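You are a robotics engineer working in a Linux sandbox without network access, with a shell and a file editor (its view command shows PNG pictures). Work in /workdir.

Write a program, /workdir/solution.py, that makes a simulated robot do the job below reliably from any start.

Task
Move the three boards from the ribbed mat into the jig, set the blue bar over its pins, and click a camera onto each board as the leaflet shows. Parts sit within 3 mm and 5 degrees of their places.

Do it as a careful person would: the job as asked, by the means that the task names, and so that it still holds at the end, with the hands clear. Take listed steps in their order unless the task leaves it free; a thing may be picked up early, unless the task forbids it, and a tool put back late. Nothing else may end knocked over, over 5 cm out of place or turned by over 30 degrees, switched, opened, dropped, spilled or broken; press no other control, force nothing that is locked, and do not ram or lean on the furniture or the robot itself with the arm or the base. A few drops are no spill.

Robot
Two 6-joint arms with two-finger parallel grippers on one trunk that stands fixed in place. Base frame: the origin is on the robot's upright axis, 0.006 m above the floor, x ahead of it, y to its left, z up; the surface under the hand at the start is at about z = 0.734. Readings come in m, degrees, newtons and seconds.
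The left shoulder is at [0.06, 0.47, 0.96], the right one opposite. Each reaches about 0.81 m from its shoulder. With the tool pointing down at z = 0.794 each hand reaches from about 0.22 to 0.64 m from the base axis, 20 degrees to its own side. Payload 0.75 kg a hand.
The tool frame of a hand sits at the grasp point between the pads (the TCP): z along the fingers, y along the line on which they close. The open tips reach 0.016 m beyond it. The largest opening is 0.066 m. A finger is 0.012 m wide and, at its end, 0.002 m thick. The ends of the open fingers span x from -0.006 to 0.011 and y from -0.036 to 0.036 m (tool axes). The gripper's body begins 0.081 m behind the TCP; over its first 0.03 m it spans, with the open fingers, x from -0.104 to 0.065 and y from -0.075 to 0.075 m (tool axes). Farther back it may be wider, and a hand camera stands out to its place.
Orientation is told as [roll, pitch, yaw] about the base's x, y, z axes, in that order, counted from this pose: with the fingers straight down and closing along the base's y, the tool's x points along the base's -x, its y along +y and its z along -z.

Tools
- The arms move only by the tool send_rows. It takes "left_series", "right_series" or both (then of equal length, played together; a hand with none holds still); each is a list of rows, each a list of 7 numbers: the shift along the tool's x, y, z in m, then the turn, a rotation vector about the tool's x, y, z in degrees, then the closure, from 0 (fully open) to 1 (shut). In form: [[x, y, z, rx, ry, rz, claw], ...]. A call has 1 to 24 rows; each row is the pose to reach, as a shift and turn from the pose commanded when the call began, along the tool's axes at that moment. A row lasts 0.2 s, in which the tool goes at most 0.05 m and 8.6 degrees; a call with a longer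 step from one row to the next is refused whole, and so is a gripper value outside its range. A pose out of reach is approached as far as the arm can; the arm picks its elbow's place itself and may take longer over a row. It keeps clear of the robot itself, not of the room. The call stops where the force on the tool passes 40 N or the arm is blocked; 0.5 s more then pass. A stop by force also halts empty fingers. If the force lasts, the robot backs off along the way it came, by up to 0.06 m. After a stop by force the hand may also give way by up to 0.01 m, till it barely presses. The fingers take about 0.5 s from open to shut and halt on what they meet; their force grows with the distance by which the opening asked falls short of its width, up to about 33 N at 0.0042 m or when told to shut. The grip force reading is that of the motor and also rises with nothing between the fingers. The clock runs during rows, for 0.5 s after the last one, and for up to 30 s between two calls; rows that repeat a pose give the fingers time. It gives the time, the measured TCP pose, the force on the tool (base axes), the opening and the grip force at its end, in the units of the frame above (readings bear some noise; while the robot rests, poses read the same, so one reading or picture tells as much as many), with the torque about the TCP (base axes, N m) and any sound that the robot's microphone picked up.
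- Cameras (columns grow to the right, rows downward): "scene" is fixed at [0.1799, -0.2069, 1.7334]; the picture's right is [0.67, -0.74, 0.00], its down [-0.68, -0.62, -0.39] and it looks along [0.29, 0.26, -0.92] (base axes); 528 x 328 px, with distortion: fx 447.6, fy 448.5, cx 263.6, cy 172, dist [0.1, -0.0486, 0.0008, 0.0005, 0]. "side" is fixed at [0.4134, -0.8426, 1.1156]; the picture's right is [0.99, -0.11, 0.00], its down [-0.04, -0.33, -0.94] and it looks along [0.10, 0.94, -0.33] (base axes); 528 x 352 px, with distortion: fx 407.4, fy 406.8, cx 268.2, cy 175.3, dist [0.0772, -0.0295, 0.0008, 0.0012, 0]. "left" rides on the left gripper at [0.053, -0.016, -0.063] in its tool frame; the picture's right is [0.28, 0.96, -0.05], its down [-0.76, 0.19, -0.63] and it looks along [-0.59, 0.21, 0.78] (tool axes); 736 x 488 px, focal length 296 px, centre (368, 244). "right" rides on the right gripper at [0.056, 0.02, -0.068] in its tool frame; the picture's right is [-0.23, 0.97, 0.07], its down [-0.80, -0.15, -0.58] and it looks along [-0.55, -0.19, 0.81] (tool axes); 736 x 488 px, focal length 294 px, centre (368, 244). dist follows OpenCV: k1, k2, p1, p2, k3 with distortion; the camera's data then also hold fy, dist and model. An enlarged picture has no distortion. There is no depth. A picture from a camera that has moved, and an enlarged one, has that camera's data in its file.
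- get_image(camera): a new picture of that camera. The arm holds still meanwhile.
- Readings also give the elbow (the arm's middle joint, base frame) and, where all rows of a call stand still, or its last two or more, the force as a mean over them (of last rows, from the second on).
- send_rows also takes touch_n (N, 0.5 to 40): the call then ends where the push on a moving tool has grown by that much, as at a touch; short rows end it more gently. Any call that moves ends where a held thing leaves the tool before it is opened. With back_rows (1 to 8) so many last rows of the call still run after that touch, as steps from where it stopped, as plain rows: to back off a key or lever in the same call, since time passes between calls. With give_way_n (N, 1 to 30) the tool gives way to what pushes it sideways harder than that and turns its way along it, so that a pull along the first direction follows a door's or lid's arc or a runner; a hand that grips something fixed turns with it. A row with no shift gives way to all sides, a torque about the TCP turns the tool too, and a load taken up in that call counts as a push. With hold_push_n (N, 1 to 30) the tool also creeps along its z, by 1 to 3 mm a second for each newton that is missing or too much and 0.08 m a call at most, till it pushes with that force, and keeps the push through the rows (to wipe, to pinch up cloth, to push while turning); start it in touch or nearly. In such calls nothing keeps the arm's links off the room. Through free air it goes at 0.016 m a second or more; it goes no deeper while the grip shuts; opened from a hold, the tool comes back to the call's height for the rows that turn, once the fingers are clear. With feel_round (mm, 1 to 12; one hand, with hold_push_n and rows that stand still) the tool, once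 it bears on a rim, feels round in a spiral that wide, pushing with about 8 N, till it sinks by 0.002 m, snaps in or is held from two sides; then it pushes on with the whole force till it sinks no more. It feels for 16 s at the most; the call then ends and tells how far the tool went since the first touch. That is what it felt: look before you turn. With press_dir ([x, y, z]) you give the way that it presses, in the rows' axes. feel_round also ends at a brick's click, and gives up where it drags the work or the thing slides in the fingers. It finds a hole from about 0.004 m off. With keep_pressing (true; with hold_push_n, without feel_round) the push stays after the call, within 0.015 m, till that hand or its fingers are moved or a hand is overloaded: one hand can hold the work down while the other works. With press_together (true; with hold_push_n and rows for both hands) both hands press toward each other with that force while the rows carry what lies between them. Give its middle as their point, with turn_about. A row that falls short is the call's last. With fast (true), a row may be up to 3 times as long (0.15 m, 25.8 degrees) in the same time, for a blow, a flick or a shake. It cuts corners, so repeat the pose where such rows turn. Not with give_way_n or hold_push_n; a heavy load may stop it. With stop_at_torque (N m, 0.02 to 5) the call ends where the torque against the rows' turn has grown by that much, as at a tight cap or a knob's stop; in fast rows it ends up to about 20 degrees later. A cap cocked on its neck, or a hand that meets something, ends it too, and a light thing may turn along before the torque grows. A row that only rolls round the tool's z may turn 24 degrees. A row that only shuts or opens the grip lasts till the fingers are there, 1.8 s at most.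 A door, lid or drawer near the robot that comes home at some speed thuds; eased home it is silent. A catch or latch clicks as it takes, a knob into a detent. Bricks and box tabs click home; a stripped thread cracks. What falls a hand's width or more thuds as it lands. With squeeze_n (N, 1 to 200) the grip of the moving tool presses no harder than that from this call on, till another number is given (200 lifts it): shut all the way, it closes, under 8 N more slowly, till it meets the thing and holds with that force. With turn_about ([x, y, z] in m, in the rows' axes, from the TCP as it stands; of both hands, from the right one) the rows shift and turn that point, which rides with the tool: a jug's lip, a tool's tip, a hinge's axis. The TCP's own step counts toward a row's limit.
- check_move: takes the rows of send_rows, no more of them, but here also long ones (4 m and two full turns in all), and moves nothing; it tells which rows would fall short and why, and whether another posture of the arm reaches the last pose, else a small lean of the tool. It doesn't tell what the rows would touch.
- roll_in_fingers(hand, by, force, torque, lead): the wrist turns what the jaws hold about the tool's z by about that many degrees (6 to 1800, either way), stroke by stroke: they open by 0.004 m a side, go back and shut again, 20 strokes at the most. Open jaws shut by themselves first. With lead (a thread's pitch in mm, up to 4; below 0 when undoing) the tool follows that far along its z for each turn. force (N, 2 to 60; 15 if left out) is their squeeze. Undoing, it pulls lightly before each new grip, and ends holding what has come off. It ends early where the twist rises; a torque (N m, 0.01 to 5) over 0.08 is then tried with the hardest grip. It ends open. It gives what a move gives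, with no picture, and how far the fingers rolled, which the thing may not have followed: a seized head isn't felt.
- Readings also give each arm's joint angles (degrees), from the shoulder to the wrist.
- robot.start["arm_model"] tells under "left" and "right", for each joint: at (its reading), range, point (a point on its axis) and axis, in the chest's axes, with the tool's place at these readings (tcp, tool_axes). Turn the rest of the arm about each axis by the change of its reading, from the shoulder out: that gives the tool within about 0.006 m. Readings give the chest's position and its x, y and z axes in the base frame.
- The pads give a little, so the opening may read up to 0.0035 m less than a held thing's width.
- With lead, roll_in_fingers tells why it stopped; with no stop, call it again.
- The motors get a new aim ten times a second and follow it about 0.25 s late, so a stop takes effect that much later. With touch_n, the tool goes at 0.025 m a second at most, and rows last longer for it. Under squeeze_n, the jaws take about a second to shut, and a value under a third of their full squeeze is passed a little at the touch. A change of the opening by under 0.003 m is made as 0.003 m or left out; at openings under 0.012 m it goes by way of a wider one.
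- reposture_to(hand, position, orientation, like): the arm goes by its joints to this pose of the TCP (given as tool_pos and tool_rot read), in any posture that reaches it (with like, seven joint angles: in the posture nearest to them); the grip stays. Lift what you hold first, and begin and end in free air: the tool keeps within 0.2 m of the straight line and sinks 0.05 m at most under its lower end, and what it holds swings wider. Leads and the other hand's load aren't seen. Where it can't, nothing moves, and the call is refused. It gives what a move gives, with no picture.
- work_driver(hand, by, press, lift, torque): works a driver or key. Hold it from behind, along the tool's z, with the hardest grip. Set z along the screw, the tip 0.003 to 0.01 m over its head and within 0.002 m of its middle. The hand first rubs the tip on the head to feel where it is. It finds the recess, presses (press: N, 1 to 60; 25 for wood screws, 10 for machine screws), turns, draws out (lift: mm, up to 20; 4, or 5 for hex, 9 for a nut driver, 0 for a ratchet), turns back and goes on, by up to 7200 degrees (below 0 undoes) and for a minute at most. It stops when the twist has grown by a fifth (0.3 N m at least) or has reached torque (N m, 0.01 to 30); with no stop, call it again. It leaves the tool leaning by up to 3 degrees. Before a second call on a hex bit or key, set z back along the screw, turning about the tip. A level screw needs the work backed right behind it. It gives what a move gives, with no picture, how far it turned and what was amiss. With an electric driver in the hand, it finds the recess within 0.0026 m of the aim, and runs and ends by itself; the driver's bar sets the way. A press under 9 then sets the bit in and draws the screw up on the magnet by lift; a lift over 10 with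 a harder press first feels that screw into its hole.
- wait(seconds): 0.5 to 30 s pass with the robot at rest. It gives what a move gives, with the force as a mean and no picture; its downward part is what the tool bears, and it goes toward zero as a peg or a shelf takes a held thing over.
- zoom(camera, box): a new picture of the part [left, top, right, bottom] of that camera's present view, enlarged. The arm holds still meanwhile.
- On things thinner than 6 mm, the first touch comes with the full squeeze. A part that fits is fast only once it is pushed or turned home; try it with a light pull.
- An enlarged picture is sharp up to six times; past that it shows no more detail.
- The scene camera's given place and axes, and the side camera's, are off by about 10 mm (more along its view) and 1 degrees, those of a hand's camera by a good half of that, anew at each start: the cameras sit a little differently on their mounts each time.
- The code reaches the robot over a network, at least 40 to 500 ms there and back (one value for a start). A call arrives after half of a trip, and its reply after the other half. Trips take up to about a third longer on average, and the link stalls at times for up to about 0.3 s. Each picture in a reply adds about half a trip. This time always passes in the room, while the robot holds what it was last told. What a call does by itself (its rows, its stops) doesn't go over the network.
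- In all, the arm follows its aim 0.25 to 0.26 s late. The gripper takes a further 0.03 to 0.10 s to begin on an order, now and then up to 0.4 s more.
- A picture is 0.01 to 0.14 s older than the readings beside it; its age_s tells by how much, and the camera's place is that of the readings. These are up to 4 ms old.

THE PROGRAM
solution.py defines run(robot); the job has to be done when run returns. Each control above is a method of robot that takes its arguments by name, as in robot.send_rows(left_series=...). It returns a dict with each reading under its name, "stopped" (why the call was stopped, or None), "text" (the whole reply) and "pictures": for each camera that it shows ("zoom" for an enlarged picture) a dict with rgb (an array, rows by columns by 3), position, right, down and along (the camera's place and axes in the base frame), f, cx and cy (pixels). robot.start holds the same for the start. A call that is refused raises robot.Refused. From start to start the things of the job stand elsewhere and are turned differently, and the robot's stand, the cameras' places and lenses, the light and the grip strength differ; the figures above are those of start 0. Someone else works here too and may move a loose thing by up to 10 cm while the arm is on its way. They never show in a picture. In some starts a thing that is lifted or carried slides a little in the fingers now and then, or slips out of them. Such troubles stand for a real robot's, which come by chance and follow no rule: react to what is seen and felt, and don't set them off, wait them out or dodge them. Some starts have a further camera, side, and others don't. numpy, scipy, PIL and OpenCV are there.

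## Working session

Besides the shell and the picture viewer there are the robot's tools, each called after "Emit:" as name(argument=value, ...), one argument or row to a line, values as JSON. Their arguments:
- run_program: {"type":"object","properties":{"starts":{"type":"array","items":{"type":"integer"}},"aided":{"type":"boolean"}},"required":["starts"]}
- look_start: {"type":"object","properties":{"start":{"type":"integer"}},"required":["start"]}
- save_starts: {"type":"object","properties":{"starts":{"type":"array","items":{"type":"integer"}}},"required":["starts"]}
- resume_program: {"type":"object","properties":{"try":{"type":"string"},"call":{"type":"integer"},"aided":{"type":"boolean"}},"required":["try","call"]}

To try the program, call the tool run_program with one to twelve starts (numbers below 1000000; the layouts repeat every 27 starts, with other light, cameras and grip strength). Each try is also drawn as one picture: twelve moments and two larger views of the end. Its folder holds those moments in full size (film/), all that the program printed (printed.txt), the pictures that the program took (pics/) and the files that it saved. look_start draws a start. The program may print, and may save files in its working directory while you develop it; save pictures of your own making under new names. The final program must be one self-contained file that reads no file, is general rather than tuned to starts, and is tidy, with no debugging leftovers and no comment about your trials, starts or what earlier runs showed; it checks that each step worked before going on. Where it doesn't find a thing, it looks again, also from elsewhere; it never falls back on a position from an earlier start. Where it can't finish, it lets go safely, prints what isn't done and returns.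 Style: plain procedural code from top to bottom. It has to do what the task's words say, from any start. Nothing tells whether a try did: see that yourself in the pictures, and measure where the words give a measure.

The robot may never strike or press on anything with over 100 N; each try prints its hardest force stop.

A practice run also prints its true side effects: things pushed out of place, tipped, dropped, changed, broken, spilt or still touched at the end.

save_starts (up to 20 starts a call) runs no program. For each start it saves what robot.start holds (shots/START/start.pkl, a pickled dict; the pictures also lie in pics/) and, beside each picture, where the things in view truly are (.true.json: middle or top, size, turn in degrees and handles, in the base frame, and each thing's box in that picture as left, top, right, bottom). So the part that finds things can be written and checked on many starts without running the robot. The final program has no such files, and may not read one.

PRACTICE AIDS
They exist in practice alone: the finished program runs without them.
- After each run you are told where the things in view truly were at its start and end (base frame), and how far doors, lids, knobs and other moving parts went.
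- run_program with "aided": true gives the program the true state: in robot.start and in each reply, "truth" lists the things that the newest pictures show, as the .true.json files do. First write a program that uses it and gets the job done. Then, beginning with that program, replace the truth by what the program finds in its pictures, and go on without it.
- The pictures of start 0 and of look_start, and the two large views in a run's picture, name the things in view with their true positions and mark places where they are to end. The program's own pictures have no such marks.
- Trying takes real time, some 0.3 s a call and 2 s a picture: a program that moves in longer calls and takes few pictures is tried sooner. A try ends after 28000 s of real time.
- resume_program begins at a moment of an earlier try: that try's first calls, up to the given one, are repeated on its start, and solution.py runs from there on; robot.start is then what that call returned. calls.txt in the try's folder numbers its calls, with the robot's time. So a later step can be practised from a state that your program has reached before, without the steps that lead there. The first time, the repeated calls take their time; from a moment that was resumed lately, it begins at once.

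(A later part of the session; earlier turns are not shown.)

```bash
cd /workdir && sed -n 420,930p job.py
```

```text
                    discover(cell, arm, view, posture, guesses, count)
            if kind["name"] == "board" and "jig" in cell:
                discover(cell, arm, view, kind, tumbled_boards(view, cell["bench"]), count)
    return all(len(things_of(cell, kind)) >= count for kind, count in wanted)


def search(cell, kind, count, place, side=None):
    """Looks for that many further things of the kind at the place and all round it; gives those found."""
    known = len(things_of(cell, kind))
    steps = np.array(sorted(product((0, -1, 1), repeat=2), key=norm))
    survey(cell, [(kind, known + count)], place[:2, 3] + 1.3 * kind["field"] * steps, kind["field"], side)
    return things_of(cell, kind)[known:]


def at_hand(cell, kind):
    """The things of the kind that are still to be had; if none is known, the bench is searched from two heights."""
    if all("seat" in thing for thing in usable(things_of(cell, kind))):
        wanted = [(kind, len(things_of(cell, kind)) + 1)]
        for reach in 2 * kind["field"], 1.3 * kind["field"]:
            survey(cell, wanted, BENCH_POINTS, reach)
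    return [thing for thing in usable(things_of(cell, kind)) if "seat" not in thing]


# ---------------------------------------------------------------- taking, carrying and letting go


def approach(cell, arm, thing, grip):
    """Brings the open hand to just above its grip on the thing, looking at the thing anew at each stop."""
    open_to(arm, WIDEST)
    travel(cell, arm, aloft(cell, thing["place"] @ backed_off(grip, 70)))
    locate(arm, thing, 32, 10)
    glide(arm, plumb(arm, thing["place"], backed_off(grip, 40)))
    locate(arm, thing, 8)
    open_to(arm, max(thing["kind"]["opening"], 24))
    glide(arm, plumb(arm, thing["place"], raised(grip, 16)))
    locate(arm, thing, 4)
    close_in(arm, plumb(arm, thing["place"], raised(grip, 10)), 1.5, 3)
    locate(arm, thing, 2, 2)
    found = crosswise_edges(arm, thing)
    if found.sum() < 0.4 * len(found) - 1:
        raise Mishap(f"the end of the {thing['kind']['name']} was not seen where it was expected")


def grasp(cell, arm, thing, grip):
    kind, tilt = thing["kind"], eased(cell, arm["side"], thing, thing["place"], grip[None])[1][0]
    approach(cell, arm, thing, tilt @ grip)
    before = thing["place"]
    set_opening(arm, kind["opening"])
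    for height, *play in kind["grip_stops"]:
        close_in(arm, plumb(arm, thing["place"], raised(tilt @ grip, height)), *play)
        if in_sight(arm, thing):
            locate(arm, thing, 3)
    if (inv(before) @ thing["place"])[2, 2] < 0.998:
        raise Mishap(f"a finger has tipped the {kind['name']}")
    set_opening(arm, 0, squeeze_n=kind["squeeze"])
    thing.update(grip=inv(thing["place"]) @ arm["hand"], side=arm["side"])
    if snapped(arm):
        raise Mishap("the camera snapped in under the closing fingers")
    check_hold(arm, thing)


def off_centre(thing, seat):
    """A camera that lies beside its seat leaves no room for the outer finger, so the grip is shifted to sweep it in."""
    x, y, _ = (inv(thing["place"]) @ seat)[:3, 3]
    beside = thing["kind"]["name"] == "camera" and abs(x) < 12 and 2.5 < abs(y) < 9
    return pose((0, 1.3 * np.sign(y) * beside, 0))


def holds(arm, thing):
    return abs(arm["width"] - thing["kind"]["width"] + 1) < 3.5


def squared(grip):
    """The grip once the fingers have centred the thing and turned it square to themselves."""
    held = inv(grip)
    turn = np.degrees(np.cross(held[:3, 1], (0, np.sign(held[1, 1]), 0)))
    return inv(pose(held[:3, 3] * (1, 0, 1), turn) @ pose(turn=turn_of(held)))


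def check_hold(arm, thing):
    """Measures how the thing has slid or turned between the fingers, as far as they don't hide it."""
    if not holds(arm, thing):
        raise Mishap(f"the {thing['kind']['name']} is not in the fingers")
    along, swings = thing["grip"][0, 3], sorted(range(-28, 29, 7), key=abs)
    for _ in range(2):
        guesses = [arm["hand"] @ pose(turn=(0, swing, 0)) @ inv(squared(thing["grip"])) for swing in swings]
        thing["place"] = guesses[0]
        if in_sight(arm, thing):
            locate(arm, thing, (5, 1.2), 2, guesses=guesses)
            if crosswise_edges(arm, thing).sum() < 6:
                thing["place"] = thing["place"] @ pose(((inv(thing["place"]) @ arm["hand"])[0, 3] - along, 0, 0))
        thing["grip"] = inv(thing["place"]) @ arm["hand"]
        if norm(turn_of(inv(guesses[0]) @ thing["place"])) < 5:
            break


def carry(cell, arm, thing, goal):
    kind, grip = thing["kind"], thing["grip"]
    load = apply(inv(grip), outline_points(kind))
    travel(cell, arm, aloft(cell, goal @ grip, kind["travel"]), kind["travel"], load)


def turn_over(cell, arm, bar):
    """Gives a fallen bar a quarter turn in the air, where the other hand takes it from above."""
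    taker, (kind, turn) = cell["arms"][OTHER[arm["side"]]], bar["kind"]["righted"]
    giving = inv(turn) @ bar["grip"]
    grip = next(grip for grip in kind["grips"] if grip[0, 3] * giving[0, 3] < 0)
    yaw = 90 + 90 * np.sign(giving[1, 2] * SHOULDERS[arm["side"]][1])
    carry(cell, arm, bar, pose((400, 0, cell["bench"] + 170), (0, 0, yaw)) @ inv(turn))
    check_hold(arm, bar)
    held = dict(bar)
    bar.update(kind=kind, place=bar["place"] @ turn)
    try:
        grasp(cell, taker, bar, grip)
    except Mishap:
        bar.update(held)
        set_opening(taker, WIDEST)
        glide(taker, raised(taker["hand"], 70))
        raise
    set_opening(arm, kind["release"])
    glide(arm, arm["hand"] @ pose((0, 0, -70)))


def snapped(arm):
    """Tells whether a plug was heard to snap in, and not to pop out again."""
    return arm["heard"].rfind("snap") > arm["heard"].rfind("pop")


def let_go(arm, thing):
    """Opens and lifts the fingers; beside a snapped camera they slide back first, or they might lift its board."""
    bear_down(arm, 0)
    grip = thing.pop("grip")
    thing.update(place=arm["hand"] @ inv(grip), misses=0)
    (loosen if thing["kind"] is CAMERA_ON_BOARD else set_opening)(arm, thing["kind"]["release"])
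    if snapped(arm):
        glide(arm, thing["place"] @ pose((-8, 0, 0)) @ grip)
    glide(arm, raised(arm["hand"], 30))


def set_down(cell, arm, thing, spot):
    way = thing["kind"]["way_down"]
    carry(cell, arm, thing, spot @ way[0])
    glide(arm, *(spot @ step @ thing["grip"] for step in way))
    if not lower(arm, 40, 5):
        raise Mishap("the bench was not felt")
    let_go(arm, thing)
    thing["relays"] = thing.get("relays", 0) + 1


def put_aside(cell, arm, thing):
    """Lays the held thing out of the way: a camera on its rest if there is room in reach, else on the bench."""
    kind, (spots, costs) = thing["kind"], free_spots(cell, thing)
    for rest in things_of(cell, REST):
        free = all(distance(camera["place"], rest["place"]) > 20 for camera in things_of(cell, CAMERA))
        if kind["name"] == "camera" and free:
            middle = [rest["place"] @ pose(turn=(0, 0, yaw)) @ pose((4, 0, 0)) for yaw in range(0, 360, 10)]
            spots, costs = np.vstack([middle, spots]), np.r_[np.zeros(len(middle)), costs + 5]
    costs += strain(cell, arm["side"], thing, spots, thing["grip"], kind["way_down"])
    set_down(cell, arm, thing, spots[costs.argmin()])
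    thing["aside"] = True
    print(f"A {kind['name']} was put aside.")


# ---------------------------------------------------------------- seating


def seat_offset(arm, thing, jig, seat, reach):
    """How the thing lies to its seat, both seen from where the hand stands."""
    if "grip" in thing:
        check_hold(arm, thing)
    else:
        locate(arm, thing, reach)
    locate(arm, jig, reach, 2 + reach / 5, thing)
    return inv(jig["place"] @ seat) @ thing["place"]


def on_seat(cell, arm, thing, seat, askew=5):
    """Tells whether the thing is seen to lie on its seat by itself, turned by less than askew."""
    thing["place"] = cell["jig"]["place"] @ seat
    set_opening(arm, WIDEST)
    try:
        offset = seat_offset(arm, thing, cell["jig"], seat, 16)
    except Mishap:
        return False
    aside = offset[:2, 3] / np.maximum(thing["kind"]["slack"][:2], 2.5)
    return norm(aside) < 1 and offset[2, 3] < min(thing["kind"]["proud"] + 0.8, 3) and norm(turn_of(offset)) < askew


def check_seat(cell, arm, thing, seat, askew=5):
    if not on_seat(cell, arm, thing, seat, askew):
        raise Mishap(f"the {thing['kind']['name']} is not seen on its seat")


def tilted_seat(cell, thing, seat):
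    """The seat, tilted where that brings it within the arm's reach."""
    place = cell["jig"]["place"] @ seat
    return seat @ eased(cell, thing["side"], thing, place, thing["grip"][None], thing["kind"]["way_in"])[1][0]


def lookout(cell, arm, thing, place):
    """Where to carry the thing, near the place, so that it and the fingers leave much of the jig in view."""
    jig, view = cell["jig"], blank_view(arm)
    hide_thing(view, thing)
    shifts, shown = np.array(list(product((0, -40, -80), range(-80, 81, 40), [0]))), []
    hands = aloft(cell, np.array([pose(shift) @ place @ thing["grip"] for shift in shifts]), thing["kind"]["travel"])
    for camera in hands @ arm["mount"]:
        edges = shape_from(apply(inv(jig["place"]), camera[:3, 3]), jig["kind"]["stages"][0][0], jig["kind"])
        shown.append(count_shown({**view, "pose": camera}, jig["place"], edges))
    merits = np.minimum(shown, 300) - norm(shifts, axis=1) / 2 + 10 * np.minimum(spare_reach(arm["side"], hands), 5)
    return pose(shifts[np.argsort(-merits)[2 * thing.get("misses", 0) % 7]]) @ place


def bring_over(cell, arm, thing, seat):
    """Takes the held thing to just above its seat, directly if it all but lies there; gives the seat as reachable."""
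    kind, jig = thing["kind"], cell["jig"]
    if distance(jig["place"] @ seat, thing["place"]) < 35:
        offset, under_bar = seat_offset(arm, thing, jig, seat, 32), "covers" in kind
        if under_bar or norm(offset[:3, 3]) < 9 and norm(turn_of(offset)) < 25:
            goal, height = tilted_seat(cell, thing, seat), kind["descent"][0] + 3
            glide(arm, raised(arm["hand"], max(height - offset[2, 3], 0)),
                  plumb(arm, jig["place"], raised(goal, height) @ thing["grip"]))
            seat_offset(arm, thing, jig, seat, 8)
            return goal
    entry = jig["place"] @ tilted_seat(cell, thing, seat) @ kind["way_in"][0]
    carry(cell, arm, thing, lookout(cell, arm, thing, entry))
    seat_offset(arm, thing, jig, seat, 32 + 10 * thing.get("misses", 0))
    goal = tilted_seat(cell, thing, seat)
    carry(cell, arm, thing, jig["place"] @ goal @ kind["way_in"][0])
    for steps, reach in (kind["way_in"][:1], 14), (kind["way_in"][1:], 8):
        glide(arm, *(plumb(arm, jig["place"], goal @ step @ thing["grip"]) for step in steps))
        seat_offset(arm, thing, jig, seat, reach)
    return goal


def hover(arm, thing, jig, seat, goal):
    """Brings the held thing to just above the goal, guided by the hand's camera."""
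    kind = thing["kind"]
    for height in kind["descent"]:
        play = kind["play"] + (height - kind["descent"][-1]) / 5
        close_in(arm, plumb(arm, jig["place"], raised(goal, height) @ thing["grip"]), play, 2)
        seat_offset(arm, thing, jig, seat, 2)


def press_home(arm, thing, jig, seat, aim, vigour):
    """Presses the held thing down at the aim; tells whether it is seen to touch its seat."""
    kind, hand = thing["kind"], plumb(arm, jig["place"], raised(aim, -0.5) @ thing["grip"])
    for force, radius in kind["seating"]:
        sink(arm, hand)
        bear_down(arm, vigour * force)
        if radius:
            rattle(arm, vigour * radius)
        offset = seat_offset(arm, thing, jig, seat, 3)
        ends = apply(offset, corners_of(kind["boxes"][0]) * (.8, .8, 0))[:, 2].reshape(2, -1).min(1) / kind["proud"]
        *aside, turned = np.divide([*offset[:2, 3], yaw_of(offset)], kind["slack"])
        if snapped(arm) or min(ends) < 1 and max(ends) < 3 and max(norm(aside), abs(turned)) < vigour:
            return True
    return False


def ease_off(arm, thing):
    bear_down(arm, 0)
    glide(arm, raised(arm["hand"], thing["kind"]["descent"][0]))


def land(arm, thing, jig, seat, goal):
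    """Sets the held thing on its seat; where it misses or sticks, with more vigour and, for the bar, shifted along."""
    for vigour, probe in (1, 0), (1.2, 1), (1.4, -1), (1.6, 2):
        aim = goal @ pose((probe * thing["kind"]["probing"] * thing["grip"][0, 0], 0, 0))
        hover(arm, thing, jig, seat, aim)
        if press_home(arm, thing, jig, seat, aim, vigour):
            return
        ease_off(arm, thing)
    raise Mishap(f"the {thing['kind']['name']} does not go home")


def set_in(cell, arm, thing, seat):
    land(arm, thing, cell["jig"], seat, bring_over(cell, arm, thing, seat))
    let_go(arm, thing)
    check_seat(cell, arm, thing, seat)


def click(arm, forces):
    """Presses harder and harder till a camera's plug is heard to snap in."""
    for force in forces:
        if not snapped(arm):
            bear_down(arm, force)


def point_at(cell, arm, thing, touches):
    """Brings the shut fingers over the thing, for that touch with which the arm can press best; gives their goal."""
    hand = touches[np.argmin(strain(cell, arm["side"], thing, thing["place"], touches))]
    approach(cell, arm, thing, raised(hand, 4))
    set_opening(arm, 0)
    return plumb(arm, thing["place"], hand)


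def tamp(cell, arm, camera):
    """Presses a camera that lies on its socket home."""
    touch(arm, point_at(cell, arm, camera, ON_FLEX))
    click(arm, (5, 10, 15, 20, 26, 32))
    bear_down(arm, 0)
    glide(arm, raised(arm["hand"], 30))
    if not snapped(arm):
        raise Mishap("the camera did not snap in")


def press_back(cell, arm, board):
    """Presses a board that has ridden up back into its slot; tells whether it is then seen to lie there."""
    try:
        sink(arm, point_at(cell, arm, board, ON_SHIELD))
        bear_down(arm, 10)
        bear_down(arm, 0)
    except Mishap as mishap:
        print("Trying again, as", mishap)
    glide(arm, raised(arm["hand"], 30))
    return on_seat(cell, arm, board, board["seat"])


def lay_on(arm, camera, jig, seat, goal):
    """Sets the held camera on its socket; a rolled hand would slide aside on the board, so it opens just above it."""
    roll = turn_of(goal)[0]
    hover(arm, camera, jig, seat, goal)
    hand = plumb(arm, jig["place"], pose((0, -roll / 32, 1)) @ goal @ camera["grip"])
    close_in(arm, raised(hand, 3.4), 0.6, 0.6)
    if abs(roll) < PRESSING_ROLL:
        nudge(arm, hand, free=False)
    else:
        loosen(arm, camera["kind"]["release"])


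def click_on(cell, arm, camera, seat):
    """Presses the held camera into its socket; where the grip can't do that, lays it there and presses from above."""
    jig, goal = cell["jig"], bring_over(cell, arm, camera, seat)
    camera["kind"] = CAMERA_ON_BOARD
    if abs(turn_of(goal)[0]) < PRESSING_ROLL:
        land(arm, camera, jig, seat, goal)
        click(arm, (8, 13, 18))
        if not snapped(arm):
            ease_off(arm, camera)
            seat_offset(arm, camera, jig, seat, 4)
    if not snapped(arm):
        lay_on(arm, camera, jig, seat, goal)
    let_go(arm, camera)
    if not snapped(arm):
        check_seat(cell, arm, camera, seat, 3)
        tamp(cell, arm, camera)


# ---------------------------------------------------------------- one thing, from where it lies to its seat


def deliver(cell, arm, thing, way):
    """Takes the held thing along the planned way."""
    if "seat" in way:
        (click_on if thing["kind"]["name"] == "camera" else set_in)(cell, arm, thing, way["seat"])
    elif "spot" in way:
        set_down(cell, arm, thing, way["spot"])
    elif "righted" in thing["kind"]:
        turn_over(cell, arm, thing)
    else:
        put_aside(cell, arm, thing)


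def recover(cell, arm, thing):
    """Gets the hand clear after a mishap and looks for the thing if it is lost; lists what there is to go on with."""
    kind = thing["kind"]
    if "grip" in thing and (snapped(arm) or arm["stops"] > 1 or not holds(arm, thing)):
        let_go(arm, thing)
    withdraw(cell, arm, kind["travel"])
    take_aim(arm)
    if "grip" in thing:
        thing.update(place=arm["hand"] @ inv(thing["grip"]), misses=thing.get("misses", 0) + 1)
    if "grip" in thing or snapped(arm):
        return [thing]
    cell["things"] = [other for other in cell["things"] if other is not thing]
    return search(cell, CAMERA_ON_BOARD if kind["name"] == "camera" else kind, 1, thing["place"], arm["side"])


def bring(cell, kind, seats, chosen=()):
    """Brings the chosen thing, or the handiest of the kind, to one of the seats; gives that thing."""
    arm, thing, upset, fumbles = None, None, False, 0
    for _ in range(TRIES):
        try:
            if upset:
                chosen, upset = recover(cell, arm, thing), False
                if snapped(arm):
                    thing.update(seat=seats[0], side=arm["side"])
                    return thing
            if kind is CAMERA and chosen and fumbles > 4:
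                print("A camera that can't be picked up is left lying.")
                chosen[0]["aside"], fumbles = True, 0
            things = usable(chosen) or at_hand(cell, kind)
            if not things:
                break
            way, thing = min(((plan(cell, one, seats), one) for one in things), key=lambda pair: pair[0]["cost"])
            arm, upset, fumbles = use(cell, way["side"]), True, fumbles + 1
            arm["heard"] = ""
            if way["cost"] > 1e5:
                raise Mishap(f"the {kind['name']} is out of reach")
            if "grip" not in thing:
                grasp(cell, arm, thing, off_centre(thing, cell["jig"]["place"] @ seats[0]) @ way["grip"])
            fumbles = 0
            deliver(cell, arm, thing, way)
            if "seat" in way:
                thing["seat"] = way["seat"]
                return thing
            chosen, upset = [thing], False
        except Mishap as mishap:
            print("Trying again, as", mishap)
    raise Mishap(f"no {kind['name']} could be put in its place")


# ---------------------------------------------------------------- the job


def settled(jig, thing):
    """The thing, with the very place where it was seen to lie as its seat."""
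    seen = inv(jig["place"]) @ thing["place"]
    thing["seat"] = pose((*seen[:2, 3], thing["seat"][2, 3]), (0, 0, yaw_of(seen)))
    return thing


def loaded_jig(boards, bars, detailed):
    """The jig with its seated things, which hide some of its edges and add theirs; fine ones of the detailed boards."""
    edges = [JIG_EDGES] + [moved(BOARD_ROUGH, board["seat"]) for board in boards]
    return {**JIG, "covers": [(thing["seat"], box) for thing in boards + bars for box in thing["kind"]["boxes"]],
            "stages": [(np.vstack(edges + [moved(BAR_EDGES[::3], bar["seat"]) for bar in bars]), 2),
                       (np.vstack(edges + [moved(BOARD_FINE, board["seat"]) for board in detailed]), .6)]}


def set_up(cell):
    """Calibrates the hand cameras and finds the things on the bench, and from them its height."""
    for arm in cell["arms"].values():
        take_aim(arm)
        park(cell, arm)
    for side, arm in cell["arms"].items():
        elsewhere = (overlook(cell, side, point, 200) for point in np.array(BENCH_POINTS[:5]))
        if not calibrate(arm) and not any(map(calibrate, elsewhere)):
            raise Mishap(f"the {side} fingers were not made out")
    needed = [(BOARD, 3), (JIG, 1), (BAR, 1)]
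    survey(cell, needed + [(REST, 1)], BENCH_POINTS, 300)
    if not survey(cell, needed, BENCH_POINTS, 150):
        raise Mishap("not all things were found")
    cell["jig"] = things_of(cell, JIG)[0]
    cell["bench"] = np.mean([thing["place"][2, 3] - thing["kind"]["tops"][0] for thing in cell["things"]])
    cell["floor"] = (np.eye(4), (-2000, 2000, -2000, 2000, 0, cell["bench"]))
    cell["fixed"] += [cell["floor"], (cell["jig"]["place"], BEHIND_JIG)]
    for board, ahead in product(things_of(cell, BOARD), (0, 60)):
        cell["fixed"].append((pose((ahead, 0, 0)) @ board["place"], MAT_UNDER_BOARD))


def work(cell, undone):
    """The leaflet's steps in their order; each is struck off the list once it is seen to be done."""
    jig, boards = cell["jig"], []
    for number, seat in enumerate(IN_SLOT, 1):
        boards.append(settled(jig, bring(cell, BOARD, [seat])))
        jig["kind"] = loaded_jig(boards, [], boards)
        undone.remove(f"board {number}")
    bar = settled(jig, bring(cell, BAR, ON_PINS))
    undone.remove("the bar")
    for rest in things_of(cell, REST):
        search(cell, CAMERA, 4, rest["place"])
    for number, board in enumerate(boards, 1):
        jig["kind"] = loaded_jig(boards, [bar], [board])
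        board["kind"] = {**BOARD, "covers": [(inv(board["seat"]) @ bar["seat"], BAR["boxes"][0])]}
        camera = bring(cell, CAMERA, [board["seat"] @ ON_BOARD])
        arm = cell["arms"][camera["side"]]
        if not on_seat(cell, arm, board, board["seat"]):
            undone += [f"board {number}", "the bar"]
            if not press_back(cell, arm, board):
                arm = cell["arms"][bring(cell, BOARD, [board["seat"]], [board])["side"]]
            undone.remove(f"board {number}")
        if on_seat(cell, arm, camera, camera["seat"]):
            undone.remove(f"camera {number}")
        if "the bar" in undone:
            jig["kind"] = loaded_jig(boards, [], boards)
            if not on_seat(cell, overlook(cell, arm["side"], bar["place"][:2, 3], 200), bar, bar["seat"]):
                bar = settled(jig, bring(cell, BAR, ON_PINS, [bar]))
            undone.remove("the bar")


def clear_hands(cell):
    """Puts down what is still held and takes both hands out of the way; tells whether they got there."""
    for _ in range(3):
        try:
            for thing in cell["things"]:
                if "grip" in thing and holds(cell["arms"][thing["side"]], thing):
                    put_aside(cell, cell["arms"][thing["side"]], thing)
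            for arm in cell["arms"].values():
                park(cell, arm)
            return True
        except Mishap as mishap:
            print("Trying again, as", mishap)
    return False


def run(robot):
    arms = {side: make_arm(robot, side) for side in SHOULDERS}
    cell = {"arms": arms, "things": [], "bench": ROUGH_BENCH, "fixed": [PLATFORM]}
    undone = ["board 1", "board 2", "board 3", "the bar", "camera 1", "camera 2", "camera 3"]
    try:
        set_up(cell)
        work(cell, undone)
    except Mishap as mishap:
        print("Giving up, as", mishap)
    if not clear_hands(cell):
        undone.append("clearing the hands")
    print("Not done: " + ", ".join(undone) if undone else "Done.")
```

```bash
cd /workdir && cat mot.py && cat dev.py
```

```text
from vis import *

# ---------------------------------------------------------------- the arms
# Hand poses are those of the middle of the finger tips, with the axes of the tool. An arm's record holds where its
# "hand" is read, the "aim" it was last given, a learnt "trim" for its joints and its camera's "mount" on the hand.

TIP = pose((2.05, 0, 16))
DOWN = pose(turn=(0, 180, 0))
SHOULDERS = {"left": np.array([60, 470, 960]), "right": np.array([60, -470, 960])}
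OTHER = {"left": "right", "right": "left"}
UPPER_ARM, FOREARM, WRIST = 305.8, 300.0, pose((0, 0, 199.7)) @ TIP
WIDEST = 66
SHOULDER_STOP = 81.2
FINGER_ROOT = np.array([(-26, 5, -53), (-26, 30, -53), (8, 5, -62), (8, 30, -62),
                        (10, 5, -85), (10, 48, -85), (-26, 5, -100), (-26, 48, -100)])
STIFFNESS = np.array([43, 240, 230, 65, 85, 10])  # of the joints, in N m per radian


class Mishap(Exception):
    """A step did not work out."""


def wrist_of(side, hands):
    return (hands @ inv(WRIST))[..., :3, 3] - SHOULDERS[side]


def joints_for(side, hands):
    x, y, z = wrist_of(side, hands).T
    cosine = (x * x + y * y + z * z - UPPER_ARM ** 2 - FOREARM ** 2) / (2 * UPPER_ARM * FOREARM)
    swing, bend = np.arctan2(y, x), np.arccos(np.clip(cosine, -1, 1))
    lift = np.arctan2(np.hypot(x, y), z) - np.arctan2(FOREARM * np.sin(bend), UPPER_ARM + FOREARM * np.cos(bend))
    wrist = Rotation.from_euler("ZY", np.c_[swing, lift + bend]).inv() * Rotation.from_matrix(hands[:, :3, :3])
    return np.degrees(np.c_[swing, lift, bend, wrist.as_euler("ZYZ")])


def hand_at(side, q):
    return (pose(SHOULDERS[side], (0, 0, q[0])) @ pose(turn=(0, q[1], 0)) @ pose((0, 0, UPPER_ARM), (0, q[2], 0))
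            @ pose((0, 0, FOREARM), (0, 0, q[3])) @ pose(turn=(0, q[4], 0)) @ pose(turn=(0, 0, q[5])) @ WRIST)


def spare_reach(side, hands):
    """How far each hand pose is from the arm's limits, in about mm."""
    q = joints_for(side, hands)
    return np.min([598 - norm(wrist_of(side, hands), axis=1), 2 * (81 - q[:, 1]),
                   2 * (q[:, 4] - 12), 2 * (124 - q[:, 4]), 2 * (172 - abs(q[:, 5]))], axis=0)


def note(arm, reply):
    side = arm["side"]
    turn = Rotation.from_euler("xyz", reply[side + "_tool_rot"], degrees=True).as_rotvec(degrees=True)
    arm["hand"] = pose(1000 * np.array(reply[side + "_tool_pos"]), turn) @ DOWN @ TIP
    arm["width"] = 1000 * reply[side + "_width"]
    arm["reply"] = reply


def give(q):
    """How far the joints sag under the arm's weight, and how far friction holds them back."""
    out = UPPER_ARM * np.sin(np.radians(q[1])) + FOREARM * np.sin(np.radians(q[1] + q[2]))
    return np.array([0, out / 380, .5, 0, .1, 0]), np.array([.27, out / 640, .45, .03, .05, .15])


def joints_now(arm):
    return joints_for(arm["side"], arm["hand"][None])[0]


def call(arm, control, **arguments):
    try:
        return getattr(arm["robot"], control)(**arguments)
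    except arm["robot"].Refused as refusal:
        raise Mishap(f"the robot refused a call: {refusal}") from None


def take_aim(arm):
    """Gives the arm an absolute aim where it stands, from which later rows are counted."""
    side, last = arm["side"], arm["reply"]
    reply = call(arm, "reposture_to", hand=side, position=list(last[side + "_tool_pos"]),
                 orientation=list(last[side + "_tool_rot"]), like=list(last[side + "_joint angles"]))
    arm["aim"], arm["trim"] = arm["hand"], np.zeros(6)
    note(arm, reply)


def send(arm, aims, **options):
    for first in range(0, len(aims), 24):
        steps = [TIP @ inv(arm["aim"]) @ aim @ inv(TIP) for aim in aims[first:first + 24]]
        rows = [[*(step[:3, 3] / 1000).tolist(), *turn_of(step).tolist(), arm["claw"]] for step in steps]
        note(arm, call(arm, "send_rows", **{arm["side"] + "_series": rows}, **options))
        arm["aim"] = aims[first:first + 24][-1]
        arm["heard"] += arm["reply"]["text"]
        arm["stops"] = arm["stops"] + 1 if arm["reply"]["stopped"] else 0
        if arm["stops"]:
            arm["aim"] = arm["hand"]
            raise Mishap(f"the {arm['side']} arm was stopped: {arm['reply']['stopped']}")


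def drive(arm, angles, step, free=True):
    """Leads the joints through the angles, aimed ahead by their sag and friction; in free air it learns the rest."""
    side, start = arm["side"], joints_now(arm)
    ways = np.clip(np.diff([start, *angles], axis=0) * len(angles) / 0.03, -1, 1)
    aims = [arm["aim"]]
    for q, way in zip(angles, ways):
        sag, friction = give(q)
        aim = q + arm["trim"] - sag + friction * way
        aim[1] = min(aim[1], SHOULDER_STOP)
        aims += between(aims[-1], hand_at(side, aim), step)
    send(arm, aims[1:] + aims[-1:] * 3)
    if free and aim[1] < SHOULDER_STOP:
        reached = joints_now(arm)
        lead = angles[-1] + friction * ways[-1] - reached
        turned = (reached - start) * ways[-1] > 0.12
        due = np.where(turned, friction * ways[-1], np.clip(lead, -friction, friction))
        arm["trim"] += 0.3 * np.clip(lead - due, -1, 1)


def glide(arm, *goals):
    hands = [hand for start, end in zip((arm["hand"], *goals), goals) for hand in between(start, end, 6)]
    drive(arm, joints_for(arm["side"], np.array(hands)), 12)


def nudge(arm, goal, free=True):
    """A short exact move: the sticky swing and elbow joints rest, so the hand may tilt a little."""
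    side, q, moving = arm["side"], joints_now(arm), [1, 3, 4, 5]
    start = q.copy()
    for _ in range(3):
        hands = [hand_at(side, angles) for angles in (q, *(q + 0.1 * np.eye(6)[moving]))]
        misses = np.array([[*(goal - hand)[:3, 3], turn_of(goal @ inv(hand))[2]] for hand in hands])
        q[moving] += 0.1 * np.linalg.solve((misses[0] - misses[1:]).T, misses[0])
    if q[1] > start[1] - 0.1:
        q[1] = max(q[1], start[1] + 0.03)
    drive(arm, [q], 1, free)


def bear_down(arm, force):
    """Aims the soft joints so far past where they stand that the finger tips press straight down with the force."""
    q = joints_now(arm)
    heights = np.array([hand_at(arm["side"], angles)[2, 3] for angles in (q, *(q + np.eye(6)))])
    levers = (heights[0] - heights[1:]) / np.radians(1) / 1000
    drive(arm, [q + np.degrees(force * levers / STIFFNESS)], 4, free=False)


def rattle(arm, radius):
    """Circles and twists the hand a little as it bears down, so that what it holds slides off a chamfer."""
    position, upright = arm["aim"][:3, 3], pose(turn=turn_of(arm["aim"]))
    circles = [pose(position + radius * np.array([np.cos(angle), np.sin(angle), 0]),
                    (0, 0, radius / 3 * np.sin(1.5 * angle))) @ upright for angle in np.arange(16) * np.pi / 4]
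    send(arm, circles + [arm["aim"]] * 2)


def between(start, end, step, spin=0):
    """Poses on the straight way to end; the turn about the vertical is made spin whole turns longer."""
    change = Rotation.from_matrix(end[:3, :3] @ start[:3, :3].T).as_quat(canonical=True)
    yaw = 2 * np.degrees(np.arctan2(change[2], change[3])) + 360 * spin
    tilt = turn_of(pose(turn=(0, 0, -yaw)) @ end @ inv(start))
    shift = end[:3, 3] - start[:3, 3]
    count = int(max(norm(shift) / step, np.hypot(yaw, norm(tilt)) / 6)) + 1
    upright = pose(turn=turn_of(start))
    return [pose(start[:3, 3] + k * shift, (0, 0, k * yaw)) @ pose(turn=k * tilt) @ upright
            for k in np.arange(1, count + 1) / count]


def open_to(arm, width):
    """Sets the opening that the fingers take during the next move."""
    arm["claw"] = float(np.clip(1 - width / WIDEST, 0, 1))


def set_opening(arm, width, **options):
    open_to(arm, width)
    send(arm, [arm["aim"]] * 3, **options)


def loosen(arm, width):
    """Opens the fingers a little and leaves them so; repeated rows would take them by way of a wider opening."""
    for _ in range(3):
        if arm["width"] < width - 2:
            open_to(arm, width)
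            send(arm, [arm["aim"]])
    open_to(arm, arm["width"])


# ---------------------------------------------------------------- the hand cameras


def hide(view, points):
    """Leaves out the part of the view that a body with these corners covers."""
    hull = cv2.convexHull(np.int32(pixels(view, apply(inv(view["pose"]), points))))
    cv2.fillConvexPoly(view["open"], hull, 0)


def finger_corners(width, side, depths):
    return np.array([(x, side * (width / 2 + y), -d) for d in depths
                     for x in (5.3 + .2 * d, -5.3 - .353 * d) for y in (.096 * d - .3, 1.9 + .45 * d)])


def hide_fingers(view, arm):
    for side in (1, -1):
        hide(view, apply(arm["hand"], finger_corners(arm["width"], side, (-.3, 70))))
        hide(view, apply(arm["hand"], (FINGER_ROOT + (0, arm["width"] / 2, 0)) * (1, side, 1)))


def blank_view(arm):
    """The part of its view that the fingers leave to the hand's camera, without a picture."""
    view = {**arm["lens"], "pose": arm["hand"] @ arm["mount"], "open": arm["lens"]["open"].copy()}
    hide_fingers(view, arm)
    return view


def look(arm, points=None, fingers=False):
    """A picture of the hand's camera, enlarged to the points if there are any."""
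    camera, lens = arm["hand"] @ arm["mount"], arm["lens"]
    if points is None:
        picture = call(arm, "get_image", camera=arm["side"])["pictures"][arm["side"]]
    else:
        size = np.array(lens["open"].shape[::-1])
        at = np.clip(pixels(lens, apply(inv(camera), points)), 0, size)
        extent = size * np.clip((np.ptp(at, axis=0) / size).max(), 1 / 6, 1)
        corner = np.clip((at.min(0) + at.max(0) - extent) / 2, 0, size - extent)
        box = np.r_[corner, corner + extent].tolist()
        picture = call(arm, "zoom", camera=arm["side"], box=box)["pictures"]["zoom"]
    view = {**make_view(picture), "pose": camera}
    if not fingers:
        hide_fingers(view, arm)
    return view


def calibrate(arm):
    """Finds the camera's true place on the hand from the outline of the fingers; tells whether they were made out."""
    given = arm["hand"] @ inv(TIP)
    shape, leeway = fingers_shape(arm["width"]), (6, 6, 8, .3, .3, .3)
    wide = look(arm, fingers=True)
    tool, _ = best_of(fit([(wide, shape)], given, (12, 10, 8, 6, 4, 3, 2, 1), leeway, given @ pose(shift))
                      for shift in product((-15, -5, 5, 15), repeat=3))
    close = look(arm, apply(tool, shape[shape[:, 2] > 0, :3]), fingers=True)
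    tool, share = fit([(wide, shape), (close, shape)], given, (1, .6, .4, .3), leeway, tool)
    if share > 0.6:
        arm["mount"] = inv(tool @ TIP) @ wide["pose"]
    return share > 0.6


def make_arm(robot, side):
    arm = {"robot": robot, "side": side, "claw": 0.0, "heard": "", "stops": 0,
           "lens": make_view(robot.start["pictures"][side])}
    note(arm, robot.start)
    arm["mount"] = inv(arm["hand"]) @ arm["lens"]["pose"]
    return arm


# ======== development hooks
import sys as _sys, pickle as _pickle, os as _os, traceback as _tb, time as _time
np.set_printoptions(suppress=True, precision=1, linewidth=200)
_n = [0]; _calls = [0]; _os.makedirs('ov', exist_ok=True)
_home_in = home_in
def _draw(view, shape, place, reach):
    im = np.clip(view['rgb'], 0, 255).astype(np.uint8); im[view['open'] == 0] = im[view['open'] == 0] // 2 + np.uint8((40, 0, 0))
    pts, edge, across, found = match_edges(view, shape, place, reach)
    if len(pts):
        at = pixels(view, apply(inv(view['pose']) @ place, pts)); good = found & (abs(((at - edge) * across).sum(1)) < 1.3)
        for (x, y), g in zip(at, good): cv2.circle(im, (int(round(x * 8)), int(round(y * 8))), 10, (0, 255, 0) if g else (255, 0, 255), -1, 16, 3)
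    return im
def home_in(view, kind, guess, reach, twist):
    stages = kind['stages']; place, share = _home_in(view, kind, guess, reach, twist); _n[0] += 1; d = inv(guess[0]) @ place
    f = _sys._getframe(); names = []
    while f: names.append(f.f_code.co_name); f = f.f_back
    who = '<'.join([x for x in names[1:7] if x not in ('sight', 'locate', 'run', '_run', 'bring', 'seat_offset', 'check_seat')][:1])
    _log(f"  #{_n[0]} c{_calls[0]} {kind['name']}{kind['width'] if 'righted' in kind else 'B' if kind is CAMERA_ON_BACK else ''} {who} r{reach} q{share:.2f} d{d[:3, 3]} {turn_of(d)}")
    cv2.imwrite(f'ov/{_n[0]}.jpg', _draw(view, shape_from(apply(inv(place), view['pose'][:3, 3]), stages[-1][0], kind), place, stages[-1][1])[..., ::-1])
    _pickle.dump((dict(view, rgb=cv2.imencode('.png', np.clip(view['rgb'] + .5, 0, 255).astype(np.uint8))[1], open=cv2.imencode('.png', view['open'])[1]), kind if kind['name'] == 'jig' or 'righted' in kind or kind is CAMERA_ON_BACK else kind['name'], guess, reach, twist, None, place, share), open(f'ov/{_n[0]}.pkl', 'wb'))
    return place, share
def _log(*a):
    with open('log.txt', 'a') as f: _print(*a, file=f)
_print = print
def print(*a):
    _log(*a)
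    if isinstance(a[0], str) and a[0][:1].isupper(): _print(f'c{_calls[0]}', ' '.join(map(str, a)).replace('Trying again, as ', '').replace('arm was stopped: stopped in ', '').replace('; the commanded pose is now the measured one', '')[:100])
_drive = drive; _moves = []
def drive(arm, angles, step, free=True):
    m = dict(side=arm['side'], q0=joints_now(arm), want=np.array(angles), step=step, free=free, aim0=arm['aim'], trim=arm['trim'].copy(), hold='grip' in str([t.keys() for t in _cell.get('things', [])]))
    _drive(arm, angles, step, free); m.update(q1=joints_now(arm), aim1=arm['aim']); _moves.append(m); _pickle.dump(_moves, open('moves.pkl', 'wb'))
_cell = {}
_set_up = set_up
def set_up(cell):
    global _cell
    _cell = cell; _set_up(cell)
_nudge = nudge
def nudge(arm, goal, free=True):
    d = (goal - arm['hand'])[:3, 3]; _nudge(arm, goal, free)
    _log(f"    nudge c{_calls[0]} {d} miss {(arm['hand'] - goal)[:3, 3]} spare {spare_reach(arm['side'], arm['hand'][None])} F{arm['reply'][arm['side'] + '_contact_force']} w{arm['width']:.1f}")
class _Robot:
    def __init__(s, r): s.r = r; s.start = r.start; s.Refused = r.Refused
    def __getattr__(s, k):
        def call(**kw):
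            _calls[0] += 1; rep = getattr(s.r, k)(**kw)
            extra = [l for l in rep['text'].split('\n') if any(w in l.lower() for w in ('sound', 'heard', 'click', 'thud'))]
            if extra or rep.get('stopped'): _log('    !!', _calls[0], extra, rep.get('stopped'))
            return rep
        return call
KINDS = {k['name']: k for k in (BOARD, BAR, CAMERA, JIG, REST)}
def checkpoint(cell, label=''):
    state = dict(cell, jig=None, things=[dict(t, kind=t['kind']['name'], **({'stages': t['kind']['stages'], 'covers': t['kind']['covers']} if t['kind']['name'] == 'jig' else {})) for t in cell['things']],
                 arms={s: {k: v for k, v in a.items() if k not in ('robot', 'lens', 'reply', 'view')} | {'lens': {'f': a['lens']['f'], 'centre': a['lens']['centre'], 'shape': a['lens']['open'].shape}} for s, a in cell['arms'].items()})
    _pickle.dump(state, open(f'state{_calls[0]}.pkl', 'wb')); _log(f'== state {_calls[0]} {label} cpu {_time.process_time():.0f}')
def restore(robot):
    global _cell
    import base64
    cell = _cell = _pickle.loads(base64.b64decode(_STATE)); _calls[0] = _CALL
    for t in cell['things']: t['kind'] = dict(JIG, stages=t.pop('stages'), covers=t.pop('covers')) if 'stages' in t else KINDS[t['kind']]
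    for a in cell['arms'].values():
        a['robot'] = robot; a['stops'] = 0; a['lens']['open'] = np.ones(a['lens']['shape'], np.uint8)
    cell['jig'] = things_of(cell, JIG)[0]
    for t in cell['things']: t['old'] = 'seat' in t
    reply = robot.wait(seconds=0.5)
    for a in cell['arms'].values(): note(a, reply)
    return cell
_bring = bring
_settled = settled
def settled(jig, t): return t if t.get('old') else _settled(jig, t)
_search = search
def search(cell, kind, count, *a): return [] if count == 4 and things_of(cell, kind) else _search(cell, kind, count, *a)
def bring(cell, kind, *a):
    done = [t for t in things_of(cell, kind) if t.get('old') and distance(t['seat'], a[0][0]) < 10]
    if done and len(a) == 1: return done[0]
    held = [t for t in things_of(cell, kind) if 'grip' in t]
    if held: a = a[0], held
    checkpoint(cell, kind['name']); return _bring(cell, kind, *a)
_set_in = set_in
def set_in(cell, *a):
    checkpoint(cell, 'set_in'); return _set_in(cell, *a)
_click_on = click_on
def click_on(cell, *a):
    checkpoint(cell, 'click_on'); return _click_on(cell, *a)
_tamp = tamp
def tamp(cell, *a):
    checkpoint(cell, 'tamp'); return _tamp(cell, *a)
_bring_over = bring_over
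def bring_over(cell, arm, thing, seat):
    g = _bring_over(cell, arm, thing, seat); _log('tilt', turn_of(inv(seat) @ g), 'gripforce', arm['reply'][arm['side'] + '_grasp_force'], 'corner', min((apply(thing['grip'], (x, 0, 0)) for x in (-5, 5)), key=lambda p: p[2])); return g
_run = run
def run(robot):
    t = _time.time()
    try: _run(_Robot(robot))
    except Exception: _log(_tb.format_exc()); _print(_tb.format_exc()[-300:])
    _print('real', round(_time.time() - t), 'cpu', round(_time.process_time()))
_s = [0]
def snap(arm, cam='side', size=110, dz=-20):
    r = arm['robot']
    try: p = r.get_image(camera=cam)['pictures'][cam]
    except Exception: cam = 'scene'; p = r.get_image(camera=cam)['pictures'][cam]
    v = make_view(p); loc = apply(inv(v['pose']), arm['hand'][:3, 3] + (0, 0, dz)); u = pixels(v, loc); h, w = p['rgb'].shape[:2]
    e = np.array([1, h / w]) * max(size * v['f'] / loc[2], w / 12); c = np.clip(u - e, 0, np.array([w, h]) - 2 * e)
    im = r.zoom(camera=cam, box=[*c.tolist(), *(c + 2 * e).tolist()])['pictures']['zoom']['rgb']; _s[0] += 1
    cv2.imwrite(f'ov/{1000 + _s[0]}.jpg', im[..., ::-1]); _log(f'  snap {1000 + _s[0]}')

_seat_offset = seat_offset
def seat_offset(arm, thing, *a):
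    d = _seat_offset(arm, thing, *a); _log(_sys._getframe(1).f_code.co_name if 'grip' in thing else 'check', thing['kind']['name'], d[:3, 3], turn_of(d)); return d
_rattle = rattle
def rattle(arm, r):
    z = arm['hand'][:3, 3]; _rattle(arm, r); _log(f"    rattle c{_calls[0]} {r:.1f} moved {arm['hand'][:3, 3] - z}")
_fit = fit
def fit(sights, *a):
    r = _fit(sights, *a)
    if len(sights) == 2: _log(f'calibrate q{r[1]:.2f}')
    return r
_glide = glide
def glide(arm, *goals):
    z = arm['hand'][:3, 3]; _glide(arm, *goals)
    if _sys._getframe(1).f_code.co_name == 'let_go' and arm['width'] < 14.5: _log(f"    out c{_calls[0]} moved {arm['hand'][:3, 3] - z} F{arm['reply'][arm['side'] + '_contact_force']} w{arm['width']:.1f} g{arm['reply'][arm['side'] + '_grasp_force']}")
_plan = plan
def plan(cell, thing, seats):
    way = _plan(cell, thing, seats); g = way['grip']
    _log('plan', thing['kind']['name'], thing['place'][:3, 3], f"cost {way['cost']:.1f}", way['side'], f"lean {np.degrees(np.arctan2(g[0, 2], -g[2, 2])):.0f}", 'flip' if g[0, 0] > 0 else 'normal', ('spot', way['spot'][:3, 3].round().tolist(), round(yaw_of(way['spot']))) if 'spot' in way else '')
    return way
_bear_down = bear_down
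def bear_down(arm, force):
    z = arm['hand'][:3, 3]; _bear_down(arm, force)
    if force: _log(f"    press c{_calls[0]} {force:.0f} moved {arm['hand'][:3, 3] - z} F{arm['reply'][arm['side'] + '_contact_force']} q{joints_now(arm)[1:3]} w{arm['width']:.1f}")
_on_seat = on_seat
def on_seat(cell, arm, thing, seat, *a):
    if _sys._getframe(1).f_locals.get('camera', {}).get('old'): return True
    return _on_seat(cell, arm, thing, seat, *a)
_send = send
def send(arm, aims, **o):
    z = arm['hand'][:3, 3]
    try: _send(arm, aims, **o)
    finally:
        if _sys._getframe(1).f_code.co_name in ('loosen', 'slip_out'): _log(f"    {_sys._getframe(1).f_code.co_name} c{_calls[0]} moved {arm['hand'][:3, 3] - z} F{arm['reply'][arm['side'] + '_contact_force']} w{arm['width']:.1f} g{arm['reply'][arm['side'] + '_grasp_force']}")
```

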